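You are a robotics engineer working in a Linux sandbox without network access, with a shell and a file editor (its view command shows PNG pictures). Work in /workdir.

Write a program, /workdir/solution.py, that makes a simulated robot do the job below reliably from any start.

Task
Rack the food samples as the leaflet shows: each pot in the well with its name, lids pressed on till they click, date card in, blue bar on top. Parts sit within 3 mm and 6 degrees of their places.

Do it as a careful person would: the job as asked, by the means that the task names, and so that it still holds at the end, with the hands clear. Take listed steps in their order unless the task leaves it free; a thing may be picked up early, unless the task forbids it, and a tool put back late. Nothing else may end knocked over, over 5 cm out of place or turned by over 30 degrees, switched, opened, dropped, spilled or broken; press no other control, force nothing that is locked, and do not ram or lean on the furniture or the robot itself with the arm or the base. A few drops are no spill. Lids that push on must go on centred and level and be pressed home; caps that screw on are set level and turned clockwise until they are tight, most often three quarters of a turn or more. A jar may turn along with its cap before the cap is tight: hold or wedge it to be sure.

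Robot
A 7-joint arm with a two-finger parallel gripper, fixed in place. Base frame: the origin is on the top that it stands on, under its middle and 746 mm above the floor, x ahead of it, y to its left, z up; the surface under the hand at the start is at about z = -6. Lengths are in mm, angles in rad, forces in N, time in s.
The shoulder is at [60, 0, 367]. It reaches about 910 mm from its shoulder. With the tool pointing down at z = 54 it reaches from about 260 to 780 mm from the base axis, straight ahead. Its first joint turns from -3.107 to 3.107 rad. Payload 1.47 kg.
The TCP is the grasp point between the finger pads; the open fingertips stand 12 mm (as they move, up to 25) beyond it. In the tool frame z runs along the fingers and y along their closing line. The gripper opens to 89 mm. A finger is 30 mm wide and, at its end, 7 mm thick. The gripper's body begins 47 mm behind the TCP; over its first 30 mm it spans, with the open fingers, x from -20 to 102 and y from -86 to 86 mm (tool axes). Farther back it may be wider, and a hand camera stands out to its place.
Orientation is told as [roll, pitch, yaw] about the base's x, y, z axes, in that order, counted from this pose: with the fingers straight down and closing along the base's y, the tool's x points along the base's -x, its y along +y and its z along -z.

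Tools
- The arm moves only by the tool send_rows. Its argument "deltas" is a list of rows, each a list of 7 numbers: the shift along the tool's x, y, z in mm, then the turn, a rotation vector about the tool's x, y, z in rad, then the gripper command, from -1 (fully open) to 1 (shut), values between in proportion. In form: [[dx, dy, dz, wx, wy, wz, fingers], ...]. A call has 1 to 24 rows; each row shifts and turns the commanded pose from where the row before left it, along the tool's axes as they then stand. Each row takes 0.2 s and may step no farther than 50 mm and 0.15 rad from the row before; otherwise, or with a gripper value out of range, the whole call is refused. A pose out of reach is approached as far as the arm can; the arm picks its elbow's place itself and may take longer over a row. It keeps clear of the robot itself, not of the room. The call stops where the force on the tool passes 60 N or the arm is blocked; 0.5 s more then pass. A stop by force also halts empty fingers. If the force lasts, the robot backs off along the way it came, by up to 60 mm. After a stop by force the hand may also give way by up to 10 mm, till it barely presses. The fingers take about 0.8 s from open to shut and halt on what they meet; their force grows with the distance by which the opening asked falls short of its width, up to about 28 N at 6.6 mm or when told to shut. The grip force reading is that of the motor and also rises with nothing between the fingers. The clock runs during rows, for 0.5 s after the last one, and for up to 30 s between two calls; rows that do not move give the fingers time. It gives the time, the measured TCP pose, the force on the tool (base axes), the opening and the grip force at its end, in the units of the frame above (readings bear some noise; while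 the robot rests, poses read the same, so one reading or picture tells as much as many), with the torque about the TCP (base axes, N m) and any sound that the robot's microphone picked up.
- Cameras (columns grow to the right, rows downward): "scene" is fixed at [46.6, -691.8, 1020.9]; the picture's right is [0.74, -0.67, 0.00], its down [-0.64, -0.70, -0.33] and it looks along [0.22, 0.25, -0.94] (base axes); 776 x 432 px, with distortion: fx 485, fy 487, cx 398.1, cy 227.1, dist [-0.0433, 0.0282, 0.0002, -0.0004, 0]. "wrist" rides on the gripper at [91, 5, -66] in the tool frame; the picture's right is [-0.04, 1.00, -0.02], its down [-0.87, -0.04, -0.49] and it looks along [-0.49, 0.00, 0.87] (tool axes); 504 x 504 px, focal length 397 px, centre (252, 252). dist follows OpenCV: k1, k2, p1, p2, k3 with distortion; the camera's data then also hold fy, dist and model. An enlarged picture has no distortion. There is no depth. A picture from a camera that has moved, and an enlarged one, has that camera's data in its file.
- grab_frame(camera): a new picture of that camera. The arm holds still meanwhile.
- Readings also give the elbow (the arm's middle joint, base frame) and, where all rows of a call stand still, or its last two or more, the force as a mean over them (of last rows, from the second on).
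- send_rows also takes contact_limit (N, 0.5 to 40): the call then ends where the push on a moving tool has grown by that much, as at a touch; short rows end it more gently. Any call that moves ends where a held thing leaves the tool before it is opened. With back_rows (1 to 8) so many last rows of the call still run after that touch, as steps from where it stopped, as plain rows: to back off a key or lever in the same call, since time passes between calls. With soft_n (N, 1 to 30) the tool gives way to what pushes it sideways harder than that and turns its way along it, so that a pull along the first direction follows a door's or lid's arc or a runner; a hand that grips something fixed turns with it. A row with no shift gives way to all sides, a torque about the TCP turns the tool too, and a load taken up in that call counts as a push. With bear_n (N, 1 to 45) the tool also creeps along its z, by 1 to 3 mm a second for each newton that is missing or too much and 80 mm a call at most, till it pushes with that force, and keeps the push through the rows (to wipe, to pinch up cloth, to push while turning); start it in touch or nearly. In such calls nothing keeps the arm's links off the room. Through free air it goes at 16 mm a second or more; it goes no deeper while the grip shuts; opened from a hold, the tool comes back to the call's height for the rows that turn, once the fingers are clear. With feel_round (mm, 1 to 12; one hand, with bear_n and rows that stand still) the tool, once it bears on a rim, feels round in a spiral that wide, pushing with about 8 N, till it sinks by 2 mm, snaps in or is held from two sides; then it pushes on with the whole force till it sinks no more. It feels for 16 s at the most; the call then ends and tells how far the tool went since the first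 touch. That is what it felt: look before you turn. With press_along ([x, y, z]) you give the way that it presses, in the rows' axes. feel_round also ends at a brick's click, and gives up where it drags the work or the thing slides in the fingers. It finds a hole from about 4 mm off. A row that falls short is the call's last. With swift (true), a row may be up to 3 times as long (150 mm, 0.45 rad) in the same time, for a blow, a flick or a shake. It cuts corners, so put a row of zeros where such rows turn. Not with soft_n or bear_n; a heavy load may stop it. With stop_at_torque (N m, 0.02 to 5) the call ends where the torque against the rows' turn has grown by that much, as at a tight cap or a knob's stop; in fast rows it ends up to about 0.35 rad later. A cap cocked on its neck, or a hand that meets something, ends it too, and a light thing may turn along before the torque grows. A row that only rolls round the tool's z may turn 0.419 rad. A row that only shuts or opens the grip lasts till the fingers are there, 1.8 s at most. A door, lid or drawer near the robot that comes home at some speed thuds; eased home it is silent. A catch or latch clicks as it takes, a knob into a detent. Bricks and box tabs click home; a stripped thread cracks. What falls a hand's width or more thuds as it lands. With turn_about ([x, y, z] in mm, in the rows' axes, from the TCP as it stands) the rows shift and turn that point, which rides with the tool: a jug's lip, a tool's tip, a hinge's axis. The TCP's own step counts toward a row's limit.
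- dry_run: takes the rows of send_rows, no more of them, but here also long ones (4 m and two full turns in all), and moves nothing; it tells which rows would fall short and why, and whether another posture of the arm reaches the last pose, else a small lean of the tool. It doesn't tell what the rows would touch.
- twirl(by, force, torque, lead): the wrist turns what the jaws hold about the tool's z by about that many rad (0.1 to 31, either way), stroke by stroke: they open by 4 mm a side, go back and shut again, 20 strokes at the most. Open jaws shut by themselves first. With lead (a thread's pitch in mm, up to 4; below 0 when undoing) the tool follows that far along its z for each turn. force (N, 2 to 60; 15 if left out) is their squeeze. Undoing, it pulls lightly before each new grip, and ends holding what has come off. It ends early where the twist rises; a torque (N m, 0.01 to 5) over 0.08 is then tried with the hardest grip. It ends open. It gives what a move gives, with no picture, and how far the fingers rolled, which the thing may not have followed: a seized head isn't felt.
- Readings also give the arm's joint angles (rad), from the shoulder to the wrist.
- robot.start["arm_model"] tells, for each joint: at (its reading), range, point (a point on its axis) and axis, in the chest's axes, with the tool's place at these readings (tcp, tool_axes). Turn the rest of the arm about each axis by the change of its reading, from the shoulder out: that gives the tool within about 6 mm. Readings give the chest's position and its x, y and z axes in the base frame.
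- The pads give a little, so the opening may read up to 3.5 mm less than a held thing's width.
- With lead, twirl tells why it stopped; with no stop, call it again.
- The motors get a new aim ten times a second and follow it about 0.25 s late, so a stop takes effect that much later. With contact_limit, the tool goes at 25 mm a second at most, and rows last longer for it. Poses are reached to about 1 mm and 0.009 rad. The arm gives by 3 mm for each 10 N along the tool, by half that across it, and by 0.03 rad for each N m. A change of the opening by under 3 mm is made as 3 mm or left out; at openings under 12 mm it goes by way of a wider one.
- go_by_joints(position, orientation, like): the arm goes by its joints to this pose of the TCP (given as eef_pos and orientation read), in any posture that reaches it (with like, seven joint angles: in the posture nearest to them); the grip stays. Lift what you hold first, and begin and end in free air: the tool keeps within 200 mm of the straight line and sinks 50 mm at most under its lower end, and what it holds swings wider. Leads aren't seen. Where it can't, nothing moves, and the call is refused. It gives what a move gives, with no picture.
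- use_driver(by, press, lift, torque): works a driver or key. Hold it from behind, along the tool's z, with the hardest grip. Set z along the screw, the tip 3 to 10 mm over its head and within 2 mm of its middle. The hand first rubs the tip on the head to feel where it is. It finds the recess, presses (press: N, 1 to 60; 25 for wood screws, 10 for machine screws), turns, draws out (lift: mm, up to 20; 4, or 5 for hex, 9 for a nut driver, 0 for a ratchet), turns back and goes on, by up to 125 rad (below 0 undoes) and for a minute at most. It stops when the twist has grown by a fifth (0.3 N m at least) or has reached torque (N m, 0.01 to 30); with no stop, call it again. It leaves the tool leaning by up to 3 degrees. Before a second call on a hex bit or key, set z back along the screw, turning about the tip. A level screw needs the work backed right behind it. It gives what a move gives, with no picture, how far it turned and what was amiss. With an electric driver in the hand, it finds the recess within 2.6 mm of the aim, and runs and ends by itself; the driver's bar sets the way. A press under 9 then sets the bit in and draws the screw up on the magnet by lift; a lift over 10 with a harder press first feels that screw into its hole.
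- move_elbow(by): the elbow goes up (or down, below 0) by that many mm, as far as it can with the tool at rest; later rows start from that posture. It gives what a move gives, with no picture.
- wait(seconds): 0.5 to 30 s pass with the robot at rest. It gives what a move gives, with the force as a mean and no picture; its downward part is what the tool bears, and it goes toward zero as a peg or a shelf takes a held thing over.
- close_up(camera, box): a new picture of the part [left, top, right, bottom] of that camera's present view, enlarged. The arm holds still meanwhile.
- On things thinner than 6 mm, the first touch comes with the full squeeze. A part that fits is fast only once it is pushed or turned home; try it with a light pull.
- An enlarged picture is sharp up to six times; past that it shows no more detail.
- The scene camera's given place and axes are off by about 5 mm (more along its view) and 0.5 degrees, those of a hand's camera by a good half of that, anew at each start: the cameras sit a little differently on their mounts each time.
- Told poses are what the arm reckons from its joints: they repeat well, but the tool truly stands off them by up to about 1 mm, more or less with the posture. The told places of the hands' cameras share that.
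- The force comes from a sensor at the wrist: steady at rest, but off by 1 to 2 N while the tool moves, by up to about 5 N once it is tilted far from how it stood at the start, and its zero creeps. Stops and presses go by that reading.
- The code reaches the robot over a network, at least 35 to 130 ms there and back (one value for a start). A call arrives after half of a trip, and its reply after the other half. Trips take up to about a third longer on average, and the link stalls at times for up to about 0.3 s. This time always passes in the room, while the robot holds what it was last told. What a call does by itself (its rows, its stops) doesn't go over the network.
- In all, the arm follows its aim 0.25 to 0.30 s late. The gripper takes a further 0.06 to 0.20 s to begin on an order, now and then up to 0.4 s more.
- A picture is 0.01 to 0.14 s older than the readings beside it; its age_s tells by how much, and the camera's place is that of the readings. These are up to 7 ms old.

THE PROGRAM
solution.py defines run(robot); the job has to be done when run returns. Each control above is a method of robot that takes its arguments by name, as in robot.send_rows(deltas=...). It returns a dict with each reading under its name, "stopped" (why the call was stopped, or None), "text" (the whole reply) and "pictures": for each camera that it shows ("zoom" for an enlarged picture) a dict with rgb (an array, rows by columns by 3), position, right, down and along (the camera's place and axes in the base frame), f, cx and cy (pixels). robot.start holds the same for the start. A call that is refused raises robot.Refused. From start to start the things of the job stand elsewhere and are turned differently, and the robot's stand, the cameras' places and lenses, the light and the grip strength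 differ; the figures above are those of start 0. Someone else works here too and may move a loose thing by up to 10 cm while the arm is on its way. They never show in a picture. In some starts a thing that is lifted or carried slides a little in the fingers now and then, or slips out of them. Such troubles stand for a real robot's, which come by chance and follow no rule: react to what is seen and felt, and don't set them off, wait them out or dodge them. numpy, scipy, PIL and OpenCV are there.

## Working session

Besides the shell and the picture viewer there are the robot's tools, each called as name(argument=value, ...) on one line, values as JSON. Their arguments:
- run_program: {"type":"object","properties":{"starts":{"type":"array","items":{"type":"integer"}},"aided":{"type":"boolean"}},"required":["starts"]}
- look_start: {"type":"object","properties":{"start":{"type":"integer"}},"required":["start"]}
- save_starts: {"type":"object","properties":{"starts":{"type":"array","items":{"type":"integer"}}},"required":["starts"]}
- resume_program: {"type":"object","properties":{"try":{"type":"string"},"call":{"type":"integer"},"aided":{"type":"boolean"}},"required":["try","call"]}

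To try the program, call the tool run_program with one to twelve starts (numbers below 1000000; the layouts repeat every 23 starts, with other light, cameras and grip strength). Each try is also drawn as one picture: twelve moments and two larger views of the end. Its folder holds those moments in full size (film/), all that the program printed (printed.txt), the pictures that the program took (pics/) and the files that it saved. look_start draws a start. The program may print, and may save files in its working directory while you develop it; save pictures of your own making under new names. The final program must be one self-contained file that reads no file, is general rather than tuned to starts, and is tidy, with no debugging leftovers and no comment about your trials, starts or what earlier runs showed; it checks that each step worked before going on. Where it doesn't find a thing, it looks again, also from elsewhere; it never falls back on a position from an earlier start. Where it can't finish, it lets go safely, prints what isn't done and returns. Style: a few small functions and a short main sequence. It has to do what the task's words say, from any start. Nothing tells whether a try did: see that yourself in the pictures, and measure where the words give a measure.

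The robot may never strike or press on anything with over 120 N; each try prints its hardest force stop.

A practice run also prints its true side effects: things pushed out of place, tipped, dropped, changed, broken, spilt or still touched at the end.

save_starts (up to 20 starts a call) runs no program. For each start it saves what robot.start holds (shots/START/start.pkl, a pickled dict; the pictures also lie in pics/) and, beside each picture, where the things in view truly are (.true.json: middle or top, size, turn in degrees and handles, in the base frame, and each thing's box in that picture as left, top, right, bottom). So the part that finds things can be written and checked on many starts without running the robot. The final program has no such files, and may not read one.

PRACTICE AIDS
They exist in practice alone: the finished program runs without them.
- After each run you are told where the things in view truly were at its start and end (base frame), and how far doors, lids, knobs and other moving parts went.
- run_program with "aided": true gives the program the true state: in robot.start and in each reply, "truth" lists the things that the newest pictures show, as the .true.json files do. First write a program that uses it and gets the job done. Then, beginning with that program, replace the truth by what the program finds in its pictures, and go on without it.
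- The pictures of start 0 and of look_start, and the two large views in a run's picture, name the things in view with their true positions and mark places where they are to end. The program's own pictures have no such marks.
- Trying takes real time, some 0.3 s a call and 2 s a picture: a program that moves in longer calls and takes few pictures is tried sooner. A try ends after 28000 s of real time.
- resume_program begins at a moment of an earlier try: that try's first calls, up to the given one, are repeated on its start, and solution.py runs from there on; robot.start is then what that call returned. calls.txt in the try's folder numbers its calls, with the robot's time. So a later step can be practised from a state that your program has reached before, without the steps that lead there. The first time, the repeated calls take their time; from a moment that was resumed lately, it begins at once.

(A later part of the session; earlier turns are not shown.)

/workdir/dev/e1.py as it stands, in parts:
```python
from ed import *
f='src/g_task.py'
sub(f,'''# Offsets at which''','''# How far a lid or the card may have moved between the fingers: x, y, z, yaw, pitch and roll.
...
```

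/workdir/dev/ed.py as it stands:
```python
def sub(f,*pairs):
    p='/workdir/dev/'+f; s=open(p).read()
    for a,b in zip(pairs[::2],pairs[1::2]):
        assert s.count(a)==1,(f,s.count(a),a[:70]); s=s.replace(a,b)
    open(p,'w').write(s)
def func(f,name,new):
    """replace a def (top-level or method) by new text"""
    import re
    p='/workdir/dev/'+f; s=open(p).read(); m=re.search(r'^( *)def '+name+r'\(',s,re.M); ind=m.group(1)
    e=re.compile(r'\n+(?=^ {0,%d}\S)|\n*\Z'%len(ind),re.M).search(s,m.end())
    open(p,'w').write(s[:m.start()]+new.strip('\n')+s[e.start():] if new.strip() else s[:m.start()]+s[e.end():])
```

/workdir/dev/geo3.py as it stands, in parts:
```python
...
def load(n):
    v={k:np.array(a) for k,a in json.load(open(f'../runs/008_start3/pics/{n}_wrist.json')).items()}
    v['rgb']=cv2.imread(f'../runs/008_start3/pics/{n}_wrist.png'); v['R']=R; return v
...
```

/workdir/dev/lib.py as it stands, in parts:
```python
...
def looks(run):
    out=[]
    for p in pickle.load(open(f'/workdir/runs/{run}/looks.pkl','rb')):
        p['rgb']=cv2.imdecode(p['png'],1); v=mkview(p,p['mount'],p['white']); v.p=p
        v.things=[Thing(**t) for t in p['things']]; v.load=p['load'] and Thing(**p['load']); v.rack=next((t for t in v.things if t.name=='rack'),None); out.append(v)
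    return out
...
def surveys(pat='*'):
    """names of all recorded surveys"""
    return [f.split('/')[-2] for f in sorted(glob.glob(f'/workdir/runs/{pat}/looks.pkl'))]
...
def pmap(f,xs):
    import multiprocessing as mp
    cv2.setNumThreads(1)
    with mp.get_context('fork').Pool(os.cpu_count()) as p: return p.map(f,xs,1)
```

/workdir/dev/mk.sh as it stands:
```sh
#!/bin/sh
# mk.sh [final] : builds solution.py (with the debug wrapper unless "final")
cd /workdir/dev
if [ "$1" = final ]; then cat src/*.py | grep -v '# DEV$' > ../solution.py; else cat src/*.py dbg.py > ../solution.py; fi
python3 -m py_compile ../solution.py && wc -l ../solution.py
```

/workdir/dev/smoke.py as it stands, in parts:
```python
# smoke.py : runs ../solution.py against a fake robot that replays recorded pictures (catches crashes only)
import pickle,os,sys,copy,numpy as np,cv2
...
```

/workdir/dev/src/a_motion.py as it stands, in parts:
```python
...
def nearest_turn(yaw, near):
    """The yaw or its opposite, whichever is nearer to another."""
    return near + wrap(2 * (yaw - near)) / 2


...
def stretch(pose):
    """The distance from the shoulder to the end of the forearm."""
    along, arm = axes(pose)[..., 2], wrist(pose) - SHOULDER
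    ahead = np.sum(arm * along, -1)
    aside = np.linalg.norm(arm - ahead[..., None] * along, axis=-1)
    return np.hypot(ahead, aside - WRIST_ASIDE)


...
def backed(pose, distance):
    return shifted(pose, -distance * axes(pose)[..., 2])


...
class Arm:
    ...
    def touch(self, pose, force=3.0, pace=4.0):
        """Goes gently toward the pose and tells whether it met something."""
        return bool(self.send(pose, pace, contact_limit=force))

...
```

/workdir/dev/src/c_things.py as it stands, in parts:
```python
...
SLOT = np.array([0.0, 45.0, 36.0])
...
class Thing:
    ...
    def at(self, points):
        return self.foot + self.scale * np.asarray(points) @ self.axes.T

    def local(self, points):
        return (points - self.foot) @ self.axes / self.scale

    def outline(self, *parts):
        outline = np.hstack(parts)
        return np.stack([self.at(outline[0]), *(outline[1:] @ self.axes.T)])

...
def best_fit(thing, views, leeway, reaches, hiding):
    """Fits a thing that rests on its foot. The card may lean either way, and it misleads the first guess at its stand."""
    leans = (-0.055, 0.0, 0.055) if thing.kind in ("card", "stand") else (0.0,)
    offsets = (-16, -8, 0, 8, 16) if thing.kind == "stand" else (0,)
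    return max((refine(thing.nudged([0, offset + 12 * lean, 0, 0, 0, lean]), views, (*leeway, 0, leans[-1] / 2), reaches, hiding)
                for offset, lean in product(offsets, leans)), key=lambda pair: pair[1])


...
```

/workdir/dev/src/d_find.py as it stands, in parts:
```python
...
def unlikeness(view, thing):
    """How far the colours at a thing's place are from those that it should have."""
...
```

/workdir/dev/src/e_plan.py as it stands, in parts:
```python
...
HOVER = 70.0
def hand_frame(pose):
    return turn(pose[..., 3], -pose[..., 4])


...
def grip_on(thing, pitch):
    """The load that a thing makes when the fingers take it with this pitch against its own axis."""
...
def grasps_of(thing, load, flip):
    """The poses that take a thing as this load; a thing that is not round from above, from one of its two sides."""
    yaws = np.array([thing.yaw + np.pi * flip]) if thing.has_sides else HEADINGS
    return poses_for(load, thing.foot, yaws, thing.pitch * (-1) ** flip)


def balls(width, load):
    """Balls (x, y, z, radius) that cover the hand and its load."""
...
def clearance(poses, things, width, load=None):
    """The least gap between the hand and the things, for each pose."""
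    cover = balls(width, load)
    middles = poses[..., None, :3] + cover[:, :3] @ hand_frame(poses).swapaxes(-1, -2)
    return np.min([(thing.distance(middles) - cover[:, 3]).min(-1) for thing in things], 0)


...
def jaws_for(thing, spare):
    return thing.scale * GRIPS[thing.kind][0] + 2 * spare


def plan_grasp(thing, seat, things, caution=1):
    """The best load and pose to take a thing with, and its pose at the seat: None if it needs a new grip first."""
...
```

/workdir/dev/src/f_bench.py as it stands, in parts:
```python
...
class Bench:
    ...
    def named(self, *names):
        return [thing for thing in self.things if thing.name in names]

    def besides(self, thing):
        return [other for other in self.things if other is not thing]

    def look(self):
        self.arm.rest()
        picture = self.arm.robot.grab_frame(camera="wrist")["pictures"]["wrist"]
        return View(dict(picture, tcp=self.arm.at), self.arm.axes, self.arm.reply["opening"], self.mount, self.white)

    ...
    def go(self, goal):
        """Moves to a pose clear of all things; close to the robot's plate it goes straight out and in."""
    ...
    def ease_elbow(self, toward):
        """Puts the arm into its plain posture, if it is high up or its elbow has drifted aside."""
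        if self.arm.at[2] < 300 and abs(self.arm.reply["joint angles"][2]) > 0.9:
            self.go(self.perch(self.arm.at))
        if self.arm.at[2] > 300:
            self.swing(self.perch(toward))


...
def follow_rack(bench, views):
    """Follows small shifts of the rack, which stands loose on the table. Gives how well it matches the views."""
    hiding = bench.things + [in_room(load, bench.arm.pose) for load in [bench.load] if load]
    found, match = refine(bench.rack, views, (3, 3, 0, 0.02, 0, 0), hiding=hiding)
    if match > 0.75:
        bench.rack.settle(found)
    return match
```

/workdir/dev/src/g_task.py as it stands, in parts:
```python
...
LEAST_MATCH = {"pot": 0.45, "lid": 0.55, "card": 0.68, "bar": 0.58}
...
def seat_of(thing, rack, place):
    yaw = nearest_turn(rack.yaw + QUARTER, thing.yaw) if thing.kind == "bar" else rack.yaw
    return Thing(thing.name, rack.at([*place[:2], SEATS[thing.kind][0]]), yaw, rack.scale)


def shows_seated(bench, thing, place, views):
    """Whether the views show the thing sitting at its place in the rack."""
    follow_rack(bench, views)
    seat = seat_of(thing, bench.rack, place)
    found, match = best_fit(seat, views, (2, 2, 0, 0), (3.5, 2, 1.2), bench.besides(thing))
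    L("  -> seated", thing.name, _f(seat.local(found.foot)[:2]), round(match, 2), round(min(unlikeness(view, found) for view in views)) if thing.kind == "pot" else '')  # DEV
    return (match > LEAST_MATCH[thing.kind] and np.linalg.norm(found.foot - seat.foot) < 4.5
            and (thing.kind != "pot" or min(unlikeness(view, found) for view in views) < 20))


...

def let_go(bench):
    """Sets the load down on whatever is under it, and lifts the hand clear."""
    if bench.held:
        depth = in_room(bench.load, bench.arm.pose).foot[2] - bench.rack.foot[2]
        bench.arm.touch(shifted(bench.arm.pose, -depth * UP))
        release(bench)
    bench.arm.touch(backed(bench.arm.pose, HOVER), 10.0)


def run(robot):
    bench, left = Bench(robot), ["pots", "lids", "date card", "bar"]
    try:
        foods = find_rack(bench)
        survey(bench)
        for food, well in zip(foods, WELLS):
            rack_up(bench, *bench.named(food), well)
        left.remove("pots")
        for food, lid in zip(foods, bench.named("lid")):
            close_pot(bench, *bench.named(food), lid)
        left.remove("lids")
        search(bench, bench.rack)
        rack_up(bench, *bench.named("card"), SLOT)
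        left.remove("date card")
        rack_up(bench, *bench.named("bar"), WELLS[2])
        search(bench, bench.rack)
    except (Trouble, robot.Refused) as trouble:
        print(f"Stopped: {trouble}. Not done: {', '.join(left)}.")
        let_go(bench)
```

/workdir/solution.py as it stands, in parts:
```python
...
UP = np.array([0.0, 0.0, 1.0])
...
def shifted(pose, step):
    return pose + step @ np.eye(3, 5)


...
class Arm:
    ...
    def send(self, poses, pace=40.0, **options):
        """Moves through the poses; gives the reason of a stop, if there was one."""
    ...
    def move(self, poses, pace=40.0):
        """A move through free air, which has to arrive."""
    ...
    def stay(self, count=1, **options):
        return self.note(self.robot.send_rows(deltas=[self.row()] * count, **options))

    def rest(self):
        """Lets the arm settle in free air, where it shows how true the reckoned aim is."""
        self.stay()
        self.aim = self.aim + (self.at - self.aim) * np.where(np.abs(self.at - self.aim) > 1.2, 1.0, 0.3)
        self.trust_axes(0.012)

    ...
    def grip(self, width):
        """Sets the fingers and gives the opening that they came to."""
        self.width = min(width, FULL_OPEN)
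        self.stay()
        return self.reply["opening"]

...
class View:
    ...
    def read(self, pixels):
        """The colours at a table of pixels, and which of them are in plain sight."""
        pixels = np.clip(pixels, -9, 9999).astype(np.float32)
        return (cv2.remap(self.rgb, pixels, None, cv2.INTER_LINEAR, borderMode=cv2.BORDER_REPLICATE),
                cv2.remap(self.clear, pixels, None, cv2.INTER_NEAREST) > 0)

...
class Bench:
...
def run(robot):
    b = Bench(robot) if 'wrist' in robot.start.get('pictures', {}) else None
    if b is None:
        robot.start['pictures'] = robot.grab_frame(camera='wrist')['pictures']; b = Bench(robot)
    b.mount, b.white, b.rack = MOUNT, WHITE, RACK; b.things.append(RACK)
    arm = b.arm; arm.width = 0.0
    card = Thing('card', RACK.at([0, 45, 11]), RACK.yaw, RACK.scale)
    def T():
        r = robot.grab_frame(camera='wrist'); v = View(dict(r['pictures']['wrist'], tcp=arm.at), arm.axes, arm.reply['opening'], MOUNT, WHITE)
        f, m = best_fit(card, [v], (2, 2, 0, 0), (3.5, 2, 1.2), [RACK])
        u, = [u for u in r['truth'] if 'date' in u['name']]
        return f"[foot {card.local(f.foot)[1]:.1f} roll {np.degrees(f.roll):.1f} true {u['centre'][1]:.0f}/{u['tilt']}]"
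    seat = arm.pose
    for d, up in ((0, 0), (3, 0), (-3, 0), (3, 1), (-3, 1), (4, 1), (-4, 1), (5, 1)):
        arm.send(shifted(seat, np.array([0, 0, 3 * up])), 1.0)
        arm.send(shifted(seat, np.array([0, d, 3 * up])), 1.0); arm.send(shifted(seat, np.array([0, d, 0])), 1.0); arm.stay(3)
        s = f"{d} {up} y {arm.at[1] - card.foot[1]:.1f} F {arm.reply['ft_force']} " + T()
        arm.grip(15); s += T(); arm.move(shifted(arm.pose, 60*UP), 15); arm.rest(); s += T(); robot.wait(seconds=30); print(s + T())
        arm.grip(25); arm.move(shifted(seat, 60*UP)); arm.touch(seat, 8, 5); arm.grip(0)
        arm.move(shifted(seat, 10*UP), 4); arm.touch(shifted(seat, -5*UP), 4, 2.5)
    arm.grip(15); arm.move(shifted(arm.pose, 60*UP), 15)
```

resume_program(try="029_start80", call=331, aided=true)

```text
start 80: the program ran to its end; ended at 954 s after 147 calls; force stops 0; side effects: none; picture: runs/031_start80/film.png
truly, at the start (base frame, mm): sample rack middle [448.0, 224.0, 38.0], turned 0.0 degrees; stew sample pot middle [231.0, 325.0, 21.0], turned 95.0 degrees; rice sample pot middle [218.0, 66.0, 21.0], turned 12.0 degrees; peas sample pot middle [76.0, 330.0, 21.0], turned 17.0 degrees; custard sample pot middle [345.0, 360.0, 21.0], turned 143.0 degrees; date card middle [495.0, 338.0, 54.0], turned 15.0 degrees; keeper bar middle [456.0, 115.0, 8.0], turned -5.0 degrees; pot lid middle [398.0, 13.0, -1.0], turned 139.0 degrees; pot lid middle [553.0, 1.0, -1.0], turned -138.0 degrees; pot lid middle [766.0, 54.0, -1.0], turned 124.0 degrees; pot lid middle [714.0, 248.0, -1.0], turned 158.0 degrees; pot lid middle [697.0, 78.0, -1.0], turned -124.0 degrees
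truly, at the end (base frame, mm): sample rack middle [448.0, 224.0, 38.0], turned 0.0 degrees; rice sample pot middle [387.0, 226.0, 33.0], turned -47.0 degrees; peas sample pot middle [447.0, 225.0, 33.0], turned -74.0 degrees; beetroot sample pot middle [507.0, 225.0, 33.0], turned 126.0 degrees; date card middle [449.0, 275.0, 61.0], turned 0.0 degrees; keeper bar middle [456.0, 115.0, 8.0], turned -5.0 degrees; pot lid middle [447.0, 225.0, 58.0], turned 139.0 degrees; pot lid middle [568.0, 225.0, 58.0], turned -138.0 degrees; pot lid middle [387.0, 226.0, 58.0], turned 123.0 degrees; pot lid middle [507.0, 225.0, 58.0], turned 142.0 degrees; pot lid middle [328.0, 226.0, 58.0], turned -125.0 degrees; card stand middle [495.0, 335.0, 5.0], turned 15.0 degrees; leaflet middle [453.0, 511.0, 130.0], turned -8.0 degrees
0 0 y -1.0 F [1.2, -0.6, -0.3] [foot -1.3 roll -2.5 true 273/1][foot 1.1 roll 3.8 true 270/4][foot 1.0 roll 4.1 true 270/4][foot 1.0 roll 4.1 true 270/4]
3 0 y 0.7 F [1.1, -0.7, -0.2] [foot -0.4 roll -2.5 true 274/0][foot 0.4 roll 2.7 true 271/3][foot 0.4 roll 2.5 true 271/2][foot 0.4 roll 2.5 true 271/2]
-3 0 y -4.3 F [0.9, -0.9, 0.0] [foot 0.3 roll 3.0 true 271/3][foot 1.4 roll 4.8 true 269/5][foot 1.6 roll 5.0 true 269/5][foot 1.6 roll 5.0 true 269/5]
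3 1 y 1.3 F [1.1, -0.8, 1.4] [foot -0.6 roll -2.8 true 274/1][foot 0.6 roll 2.4 true 271/2][foot 0.0 roll 0.6 true 273/1][foot 0.1 roll 0.4 true 273/0]
-3 1 y -4.3 F [1.0, -0.8, 0.8] [foot 0.8 roll 3.3 true 271/3][foot 1.6 roll 4.9 true 269/5][foot 1.7 roll 5.1 true 269/5][foot 1.7 roll 5.1 true 269/5]
4 1 y 2.6 F [1.2, -1.2, 0.4] [foot -0.6 roll -2.9 true 274/2][foot 0.1 roll -2.0 true 275/2][foot 0.4 roll -2.0 true 275/2][foot 0.5 roll -1.9 true 275/2]
-4 1 y -4.7 F [1.1, -1.4, 0.8] [foot 0.5 roll 3.7 true 271/4][foot 1.3 roll 4.5 true 270/5][foot 1.3 roll 4.5 true 270/5][foot 1.3 roll 4.5 true 270/5]
5 1 y 2.7 F [0.8, -1.6, 0.8] [foot -0.3 roll -3.0 true 274/2][foot 0.2 roll -2.4 true 275/3][foot -0.1 roll -2.6 true 275/3][foot -0.1 roll -2.6 true 275/3]
```

```bash
cd /workdir/dev && cat > t24.py <<'E'
from lib import *
def one(run):
    L=looks(run); idx=[i for i,v in enumerate(L) if v.load and v.load.kind=='card']
    if not idx or idx[-1]+1>=len(L): return
    v=L[idx[-1]+1]; r=v.rack; card=Thing('card',r.at([0,45,11]),nearest_turn(r.yaw,v.p['pose'][3]),r.scale)
    f,m=best_fit(card,[v],(2,2,0,0),(3.5,2,1.2),[r])
    return f"{run} hand y {card.local(v.p['at'])[1]:.1f} pitch {v.p['pose'][4]:.1f} foot {card.local(f.foot)[:2].round(1)} roll {np.degrees(f.roll):.1f} mid {card.local(f.middle)[1]*r.scale:.1f}"
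print('\n'.join(x for x in pmap(one,surveys(sys.argv[1])) if x))
E
python3 t24.py '02[569]_*'
```

```text
025_start10 hand y -0.7 pitch 0.0 foot [ 1.  -0.1] roll -2.1 mid 1.8
025_start11 hand y 0.3 pitch -0.0 foot [0.7 0.6] roll 3.2 mid -2.6
025_start12 hand y 1.3 pitch 0.0 foot [1.2 0.5] roll -1.0 mid 1.4
025_start13 hand y 0.0 pitch -0.0 foot [0.1 1.1] roll 3.5 mid -2.3
025_start14 hand y -0.1 pitch -0.0 foot [ 1.3 -0.1] roll 0.9 mid -0.9
025_start17 hand y 0.7 pitch -0.0 foot [0.7 0.7] roll 3.0 mid -2.0
025_start6 hand y 0.4 pitch -0.0 foot [0.4 0.8] roll 2.8 mid -1.9
025_start8 hand y 0.4 pitch 0.0 foot [0.2 1.2] roll 3.4 mid -1.9
026_start19 hand y 0.0 pitch 0.0 foot [ 0.3 -0.6] roll -3.4 mid 2.9
026_start20 hand y 0.6 pitch -0.0 foot [ 0.6 -0.3] roll -3.4 mid 3.2
026_start27 hand y 1.5 pitch -0.0 foot [-0.1 -0.8] roll -2.8 mid 1.9
026_start33 hand y -0.5 pitch -0.0 foot [-0.2  1.7] roll 4.7 mid -2.6
026_start35 hand y 0.5 pitch -0.0 foot [0.3 1.2] roll 3.8 mid -2.3
026_start41 hand y -0.2 pitch 0.0 foot [-0.3 -1.1] roll -3.6 mid 2.5
026_start67 hand y -0.7 pitch 0.0 foot [0.1 1. ] roll 3.6 mid -2.3
026_start72 hand y 0.9 pitch -0.0 foot [0.3 0.6] roll 2.0 mid -1.4
029_start41 hand y -0.6 pitch -0.0 foot [-0.4  0.7] roll 3.5 mid -2.8
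029_start72 hand y 1.1 pitch 0.0 foot [0.3 0.3] roll -2.1 mid 2.4
029_start80 hand y -0.7 pitch -0.0 foot [-0.4  1. ] roll 3.8 mid -2.8
029_start81 hand y 1.4 pitch -0.0 foot [0.2 1.3] roll 3.3 mid -1.7
029_start83 hand y -0.9 pitch -0.0 foot [0.9 0.7] roll 3.4 mid -2.4
029_start84 hand y -0.9 pitch 0.2 foot [-0.1  0.5] roll 2.4 mid -1.8
029_start85 hand y 0.1 pitch 0.1 foot [1. 0.] roll -2.7 mid 2.9
029_start86 hand y -0.8 pitch -0.0 foot [-0.6  1.5] roll 3.8 mid -2.0
029_start87 hand y -0.3 pitch -0.0 foot [-0.4  0.7] roll 3.9 mid -3.1
029_start88 hand y 0.6 pitch -0.0 foot [0.3 0.6] roll 2.6 mid -2.1
029_start89 hand y -0.1 pitch 0.0 foot [0.2 0.8] roll 3.3 mid -2.5
```

```bash
cd /workdir/dev && python3 - <<'E'
s=open('../solution.py').read()
a=s.index("    for d, up in ((0, 0)"); b=s.index("        arm.grip(25); arm.move(shifted(seat, 60*UP))")
s=s[:a]+'''    for d, w in ((0, 6), (0, 7), (0, 5), (-1.5, 6), (1.5, 6), (2.5, 6), (-1.5, 5), (2.5, 5), (1, 6), (1, 5)):
        arm.send(shifted(seat, np.array([0, d, 0])), 1.0); arm.stay(3)
        s = f"{d} y {arm.at[1] - card.foot[1]:.1f} "
        s += f"w {arm.grip(w)}"; arm.stay(4); s += T(); arm.move(shifted(arm.pose, 60*UP), 8); arm.rest(); print(s + T())
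'''+s[b:]
open('../solution.py','w').write(s)
E
```

```text
(no output)
```

resume_program(try="029_start80", call=331, aided=true)

```text
start 80: the program ran to its end; ended at 741 s after 143 calls; force stops 0; side effects: none; picture: runs/032_start80/film.png
truly, at the start (base frame, mm): sample rack middle [448.0, 224.0, 38.0], turned 0.0 degrees; stew sample pot middle [231.0, 325.0, 21.0], turned 95.0 degrees; rice sample pot middle [218.0, 66.0, 21.0], turned 12.0 degrees; peas sample pot middle [76.0, 330.0, 21.0], turned 17.0 degrees; custard sample pot middle [345.0, 360.0, 21.0], turned 143.0 degrees; date card middle [495.0, 338.0, 54.0], turned 15.0 degrees; keeper bar middle [456.0, 115.0, 8.0], turned -5.0 degrees; pot lid middle [398.0, 13.0, -1.0], turned 139.0 degrees; pot lid middle [553.0, 1.0, -1.0], turned -138.0 degrees; pot lid middle [766.0, 54.0, -1.0], turned 124.0 degrees; pot lid middle [714.0, 248.0, -1.0], turned 158.0 degrees; pot lid middle [697.0, 78.0, -1.0], turned -124.0 degrees
truly, at the end (base frame, mm): sample rack middle [448.0, 224.0, 38.0], turned 0.0 degrees; rice sample pot middle [387.0, 226.0, 33.0], turned -47.0 degrees; peas sample pot middle [447.0, 225.0, 33.0], turned -74.0 degrees; beetroot sample pot middle [507.0, 225.0, 33.0], turned 126.0 degrees; date card middle [515.0, 286.0, 20.0], turned 101.0 degrees; keeper bar middle [456.0, 115.0, 8.0], turned -5.0 degrees; pot lid middle [447.0, 225.0, 58.0], turned 139.0 degrees; pot lid middle [568.0, 225.0, 58.0], turned -138.0 degrees; pot lid middle [387.0, 226.0, 58.0], turned 123.0 degrees; pot lid middle [507.0, 225.0, 58.0], turned 142.0 degrees; pot lid middle [328.0, 226.0, 58.0], turned -125.0 degrees; card stand middle [495.0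, 335.0, 5.0], turned 15.0 degrees; leaflet middle [453.0, 511.0, 130.0], turned -8.0 degrees
0 y -1.0 w 5.9[foot 0.6 roll 1.6 true 272/2][foot 1.5 roll 5.0 true 269/5]
0 y -1.4 w 5.9[foot -0.3 roll 1.4 true 272/1][foot 1.2 roll 4.1 true 270/4]
0 y -1.0 w 3.3[foot -1.1 roll -2.4 true 273/1][foot -0.0 roll 0.2 true 272/1]
-1.5 y -2.1 w 5.9[foot -1.5 roll 0.3 true 286/111][foot -3.7 roll -1.3 true 286/111]
1.5 y 0.4 w 5.9[foot 1.4 roll 3.3 true 286/111][foot -4.1 roll -1.9 true 286/111]
2.5 y 1.6 w 5.9[foot 1.9 roll -3.0 true 286/111][foot -4.8 roll -2.4 true 286/111]
-1.5 y -2.6 w 4.0[foot 1.0 roll 4.0 true 286/111][foot 3.3 roll -1.9 true 286/111]
2.5 y 1.9 w 4.0[foot -2.0 roll -2.3 true 286/111][foot -3.9 roll -3.1 true 286/111]
1 y 0.7 w 5.9[foot 1.9 roll -2.9 true 286/111][foot -4.3 roll -2.1 true 286/111]
1 y 0.7 w 4.0[foot 1.9 roll -2.9 true 286/111][foot -2.9 roll -2.3 true 286/111]
```

```bash
cd /workdir/dev && python3 - <<'E'
s=open('../solution.py').read()
a=s.index("    for d, w in ((0, 6)"); b=s.index("\n",a)
s=s[:a]+"    for d, w in ((1, 6.5), (1.5, 6.5), (2, 6.5), (2.5, 6.5), (3, 6.5), (4, 6.5), (0.5, 6.5), (-1, 6.5), (1.5, 6.5), (2.5, 6.5)):"+s[b:]
s=s.replace('''f"[foot {card.local(f.foot)[1]:.1f} roll {np.degrees(f.roll):.1f} true {u['centre'][1]:.0f}/{u['tilt']}]"''','''f"[{card.local(f.foot)[1]:.1f} {np.degrees(f.roll):.1f} T {u['centre'][1]:.0f}/{u['tilt']}]"''')
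open('../solution.py','w').write(s)
E
```

```text
(no output)
```

resume_program(try="029_start80", call=331, aided=true)

```text
start 80: the program ran to its end; ended at 740 s after 143 calls; force stops 0; side effects: none; picture: runs/033_start80/film.png
truly, at the start (base frame, mm): sample rack middle [448.0, 224.0, 38.0], turned 0.0 degrees; stew sample pot middle [231.0, 325.0, 21.0], turned 95.0 degrees; rice sample pot middle [218.0, 66.0, 21.0], turned 12.0 degrees; peas sample pot middle [76.0, 330.0, 21.0], turned 17.0 degrees; custard sample pot middle [345.0, 360.0, 21.0], turned 143.0 degrees; date card middle [495.0, 338.0, 54.0], turned 15.0 degrees; keeper bar middle [456.0, 115.0, 8.0], turned -5.0 degrees; pot lid middle [398.0, 13.0, -1.0], turned 139.0 degrees; pot lid middle [553.0, 1.0, -1.0], turned -138.0 degrees; pot lid middle [766.0, 54.0, -1.0], turned 124.0 degrees; pot lid middle [714.0, 248.0, -1.0], turned 158.0 degrees; pot lid middle [697.0, 78.0, -1.0], turned -124.0 degrees
truly, at the end (base frame, mm): sample rack middle [448.0, 224.0, 38.0], turned 0.0 degrees; rice sample pot middle [387.0, 226.0, 33.0], turned -47.0 degrees; peas sample pot middle [447.0, 225.0, 33.0], turned -74.0 degrees; beetroot sample pot middle [507.0, 225.0, 33.0], turned 126.0 degrees; date card middle [448.0, 275.0, 61.0], turned 0.0 degrees; keeper bar middle [456.0, 115.0, 8.0], turned -5.0 degrees; pot lid middle [447.0, 225.0, 58.0], turned 139.0 degrees; pot lid middle [568.0, 225.0, 58.0], turned -138.0 degrees; pot lid middle [387.0, 226.0, 58.0], turned 123.0 degrees; pot lid middle [507.0, 225.0, 58.0], turned 142.0 degrees; pot lid middle [328.0, 226.0, 58.0], turned -125.0 degrees; card stand middle [495.0, 335.0, 5.0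], turned 15.0 degrees; leaflet middle [453.0, 511.0, 130.0], turned -8.0 degrees
1 y -0.0 w 5.9[0.2 -0.0 T 274/1][-0.5 0.3 T 272/0]
1.5 y -0.5 w 5.9[0.1 0.4 T 272/1][0.3 1.4 T 272/1]
2 y 0.5 w 5.9[0.0 -2.1 T 274/1][-1.0 -4.8 T 277/5]
2.5 y 0.4 w 6.9[0.1 -2.1 T 275/2][0.4 0.5 T 273/0]
3 y 1.7 w 6.9[-0.3 -2.6 T 275/2][0.3 -1.2 T 275/2]
4 y 3.1 w 5.9[-0.8 -3.4 T 275/3][-0.7 -3.1 T 275/3]
0.5 y -0.6 w 5.9[0.6 1.5 T 272/2][0.9 1.9 T 272/1]
-1 y -2.1 w 5.9[0.2 1.9 T 271/2][-0.0 1.7 T 271/2]
1.5 y 0.2 w 5.9[-0.8 -0.0 T 272/0][-1.2 -2.5 T 275/3]
2.5 y 0.8 w 7.3[0.3 -1.8 T 275/2][-0.4 -2.3 T 275/2]
```

```bash
cd /workdir/dev
grep -n "def steady" src/g_task.py; cat > e2.py <<'E'
from ed import *
f='src/g_task.py'
sub(f,'''def let_go(bench):''','''def steady(bench, card):
    """The card may lean far in its slot: then the fingers stand it up, and fence it in till it is at rest."""
    arm = bench.arm
    for _ in range(5):
        grasp = plan_grasp(card, card, bench.besides(card))[1]
        bench.ease_elbow(grasp)
        bench.go(backed(grasp, HOVER))
        found, seat, _ = as_seated(bench, card, SLOT, [bench.look()])
        L("  -> steady", _f(seat.local(found.middle)[:2]), [u["tilt"] for u in _S["truth"] if "date" in u["name"]])  # DEV
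        if np.linalg.norm(found.middle - seat.middle) < 2.1:
            return
        arm.grip(jaws_for(card, 13))
        if not arm.touch(grasp, 8.0, 5.0):
            arm.grip(arm.grip(0.0) + 3.5)
            arm.stay(4)
        arm.send(backed(grasp, HOVER), 8.0)


def let_go(bench):''')
func(f,'shows_seated','''def as_seated(bench, thing, place, views):
    """Fits a thing at its place in the rack. Gives it as found, as it should sit, and the match of its outline."""
    follow_rack(bench, views)
    seat = seat_of(thing, bench.rack, place)
    found, match = best_fit(seat, views, (2, 2, 0, 0), (3.5, 2, 1.2), bench.besides(thing))
    return found, seat, match


def shows_seated(bench, thing, place, views):
    """Whether the views show the thing sitting at its place in the rack."""
    found, seat, match = as_seated(bench, thing, place, views)
    L("  -> seated", thing.name, _f(seat.local(found.foot)[:2]), round(match, 2), round(min(unlikeness(view, found) for view in views)) if thing.kind == "pot" else '')  # DEV
    return (match > LEAST_MATCH[thing.kind] and np.linalg.norm(found.foot - seat.foot) < 4.5
            and (thing.kind != "pot" or min(unlikeness(view, found) for view in views) < 20))
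''')
sub(f,'''        left.remove("date card")''','''        steady(bench, *bench.named("card"))
        left.remove("date card")''')
E
python3 e2.py; cat > t25.py <<'E'
from lib import *
V=looks('029_start82'); v=V[-1]; T=v.things; r=v.rack
lid=max((t for t in T if t.name=='lid'),key=lambda t:t.foot[0]); O=[t for t in T if t is not lid]
print(lid.foot)
for p in np.arange(.5,1.5,.1):
    load=grip_on(lid,p); P=grasps_of(lid,load,0); k=np.argmin(stretch(P)); g=P[k]
    print(round(p,1),g.round(2),'stretch',[round(stretch(backed(g,d))) for d in (0,35,70)],[(t.name,round(clearance(g,[t],70))) for t in O if clearance(g,[t],70)<40], 'low',round(min((g[:3]+balls(70,None)[:,:3]@hand_frame(g).T)[:,2]-balls(70,None)[:,3])-r.foot[2],1))
E
python3 t25.py
```

```text
[947.34 -57.17  -8.11]
0.5 [946.18 -57.17  21.33   0.     0.5 ] stretch [722, 699, 678] [('leaflet', 30)] low 7.0
0.6 [943.87 -57.17  21.44   0.     0.6 ] stretch [708, 682, 657] [('leaflet', 25)] low 6.8
0.7 [941.54 -57.17  21.29   0.     0.7 ] stretch [697, 668, 640] [('leaflet', 20)] low 6.6
0.8 [939.21 -57.17  20.86   0.     0.8 ] stretch [690, 658, 627] [('leaflet', 16)] low 6.3
0.9 [936.93 -57.17  20.18   0.     0.9 ] stretch [686, 653, 620] [('leaflet', 12), ('card', 27)] low 5.9
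1.0 [935.13 -53.89  19.24  -0.26   1.  ] stretch [685, 651, 617] [('leaflet', 4), ('card', -21)] low 5.4
1.1 [933.06 -60.99  18.05   0.26   1.1 ] stretch [684, 651, 618] [('leaflet', 26)] low 4.9
1.2 [931.08 -61.52  16.62   0.26   1.2 ] stretch [683, 649, 616] [('leaflet', 24), ('lid', 39)] low 4.3
1.3 [929.19 -62.03  14.98   0.26   1.3 ] stretch [682, 649, 616] [('leaflet', 22), ('lid', 14)] low 3.7
1.4 [927.32 -51.8   13.13  -0.26   1.4 ] stretch [680, 646, 613] [('leaflet', -12), ('stand', -31), ('card', -54)] low -6.6
```

```bash
cd /workdir/dev; grep -c "def steady" src/g_task.py; sed -n '/^def steady/,/^def let_go/p' src/g_task.py; ./mk.sh && python3 smoke.py; cat smoke.py | head -50
```

```text
1
def steady(bench, card):
    """The card may lean far in its slot: then the fingers stand it up, and fence it in till it is at rest."""
    arm = bench.arm
    for _ in range(5):
        grasp = plan_grasp(card, card, bench.besides(card))[1]
        bench.ease_elbow(grasp)
        bench.go(backed(grasp, HOVER))
        found, seat, _ = as_seated(bench, card, SLOT, [bench.look()])
        L("  -> steady", _f(seat.local(found.middle)[:2]), [u["tilt"] for u in _S["truth"] if "date" in u["name"]])  # DEV
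        if np.linalg.norm(found.middle - seat.middle) < 2.1:
            return
        arm.grip(jaws_for(card, 13))
        if not arm.touch(grasp, 8.0, 5.0):
            arm.grip(arm.grip(0.0) + 3.5)
            arm.stay(4)
        arm.send(backed(grasp, HOVER), 8.0)


def let_go(bench):
1503 ../solution.py
smoke done
# smoke.py : runs ../solution.py against a fake robot that replays recorded pictures (catches crashes only)
import pickle,os,sys,copy,numpy as np,cv2
from scipy.spatial.transform import Rotation as R
os.makedirs('/tmp/smoke',exist_ok=True); os.chdir('/tmp/smoke')
G={'__name__':'__main__'}; exec(compile(open('/workdir/solution.py').read(),'solution.py','exec'),G)
P=pickle.load(open('/workdir/runs/019_start1/looks.pkl','rb'))
class Fake:
    class Refused(Exception): pass
    def __init__(s):
        s.start=pickle.load(open('/workdir/shots/1/start.pkl','rb')); s.p=np.array(s.start['eef_pos']); s.o=R.from_euler('xyz',s.start['orientation']); s.w=88.9; s.i=0; s.start.setdefault('stopped',None)
    def r(s,stop=None): return dict(s.start,eef_pos=s.p.tolist(),orientation=s.o.as_euler('xyz').tolist(),opening=s.w+3,stopped=stop,heard='snap',text='')
    def send_rows(s,deltas,**k):
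        F=R.from_matrix(np.diag([-1.,1,-1])); assert 0<len(deltas)<=24
        for d in deltas:
            assert np.linalg.norm(d[:3])<=50 and np.linalg.norm(d[3:6])<=.15 and abs(d[6])<=1 and all(type(x) is float for x in d)
            s.p=s.p+(s.o*F).apply(d[:3]); s.o=s.o*F*R.from_rotvec(d[3:6])*F.inv(); s.w=44.45*(1-d[6])
        if k.get('contact_limit')==4: s.p[2]+=8+np.random.choice([0,0,16]); return s.r('touch')
        return s.r()
    def go_by_joints(s,position,orientation,like): s.p=np.array(position); s.o=R.from_euler('xyz',orientation); return s.r()
    def grab_frame(s,camera):
        p=P[min(s.i,13+s.i%40)]; s.i+=1
        return dict(pictures={'wrist':dict({k:p[k] for k in('position','right','down','along','f','cx','cy')},rgb=cv2.imdecode(p['png'],1))},truth=p['truth'])
def force(name,val):
    f=G[name]; n={}
    def g(b,*a,**k):
        key=getattr(a[0],'kind',''); n[key]=n.get(key,0)+1
        if n[key]<3:
            old=[(t,dict(t.__dict__)) for t in b.things]; f(b,*a,**k)
            for t,d in old: t.__dict__.update(d)
        return val()
    G[name]=g
np.random.seed(1)
force('recognise',lambda:np.random.rand()>.15); force('follow_rack',lambda:1.); force('shows_seated',lambda:np.random.rand()>.2); force('is_home',lambda:np.random.rand()>.5)
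G['run'](Fake()); print('smoke done')
```

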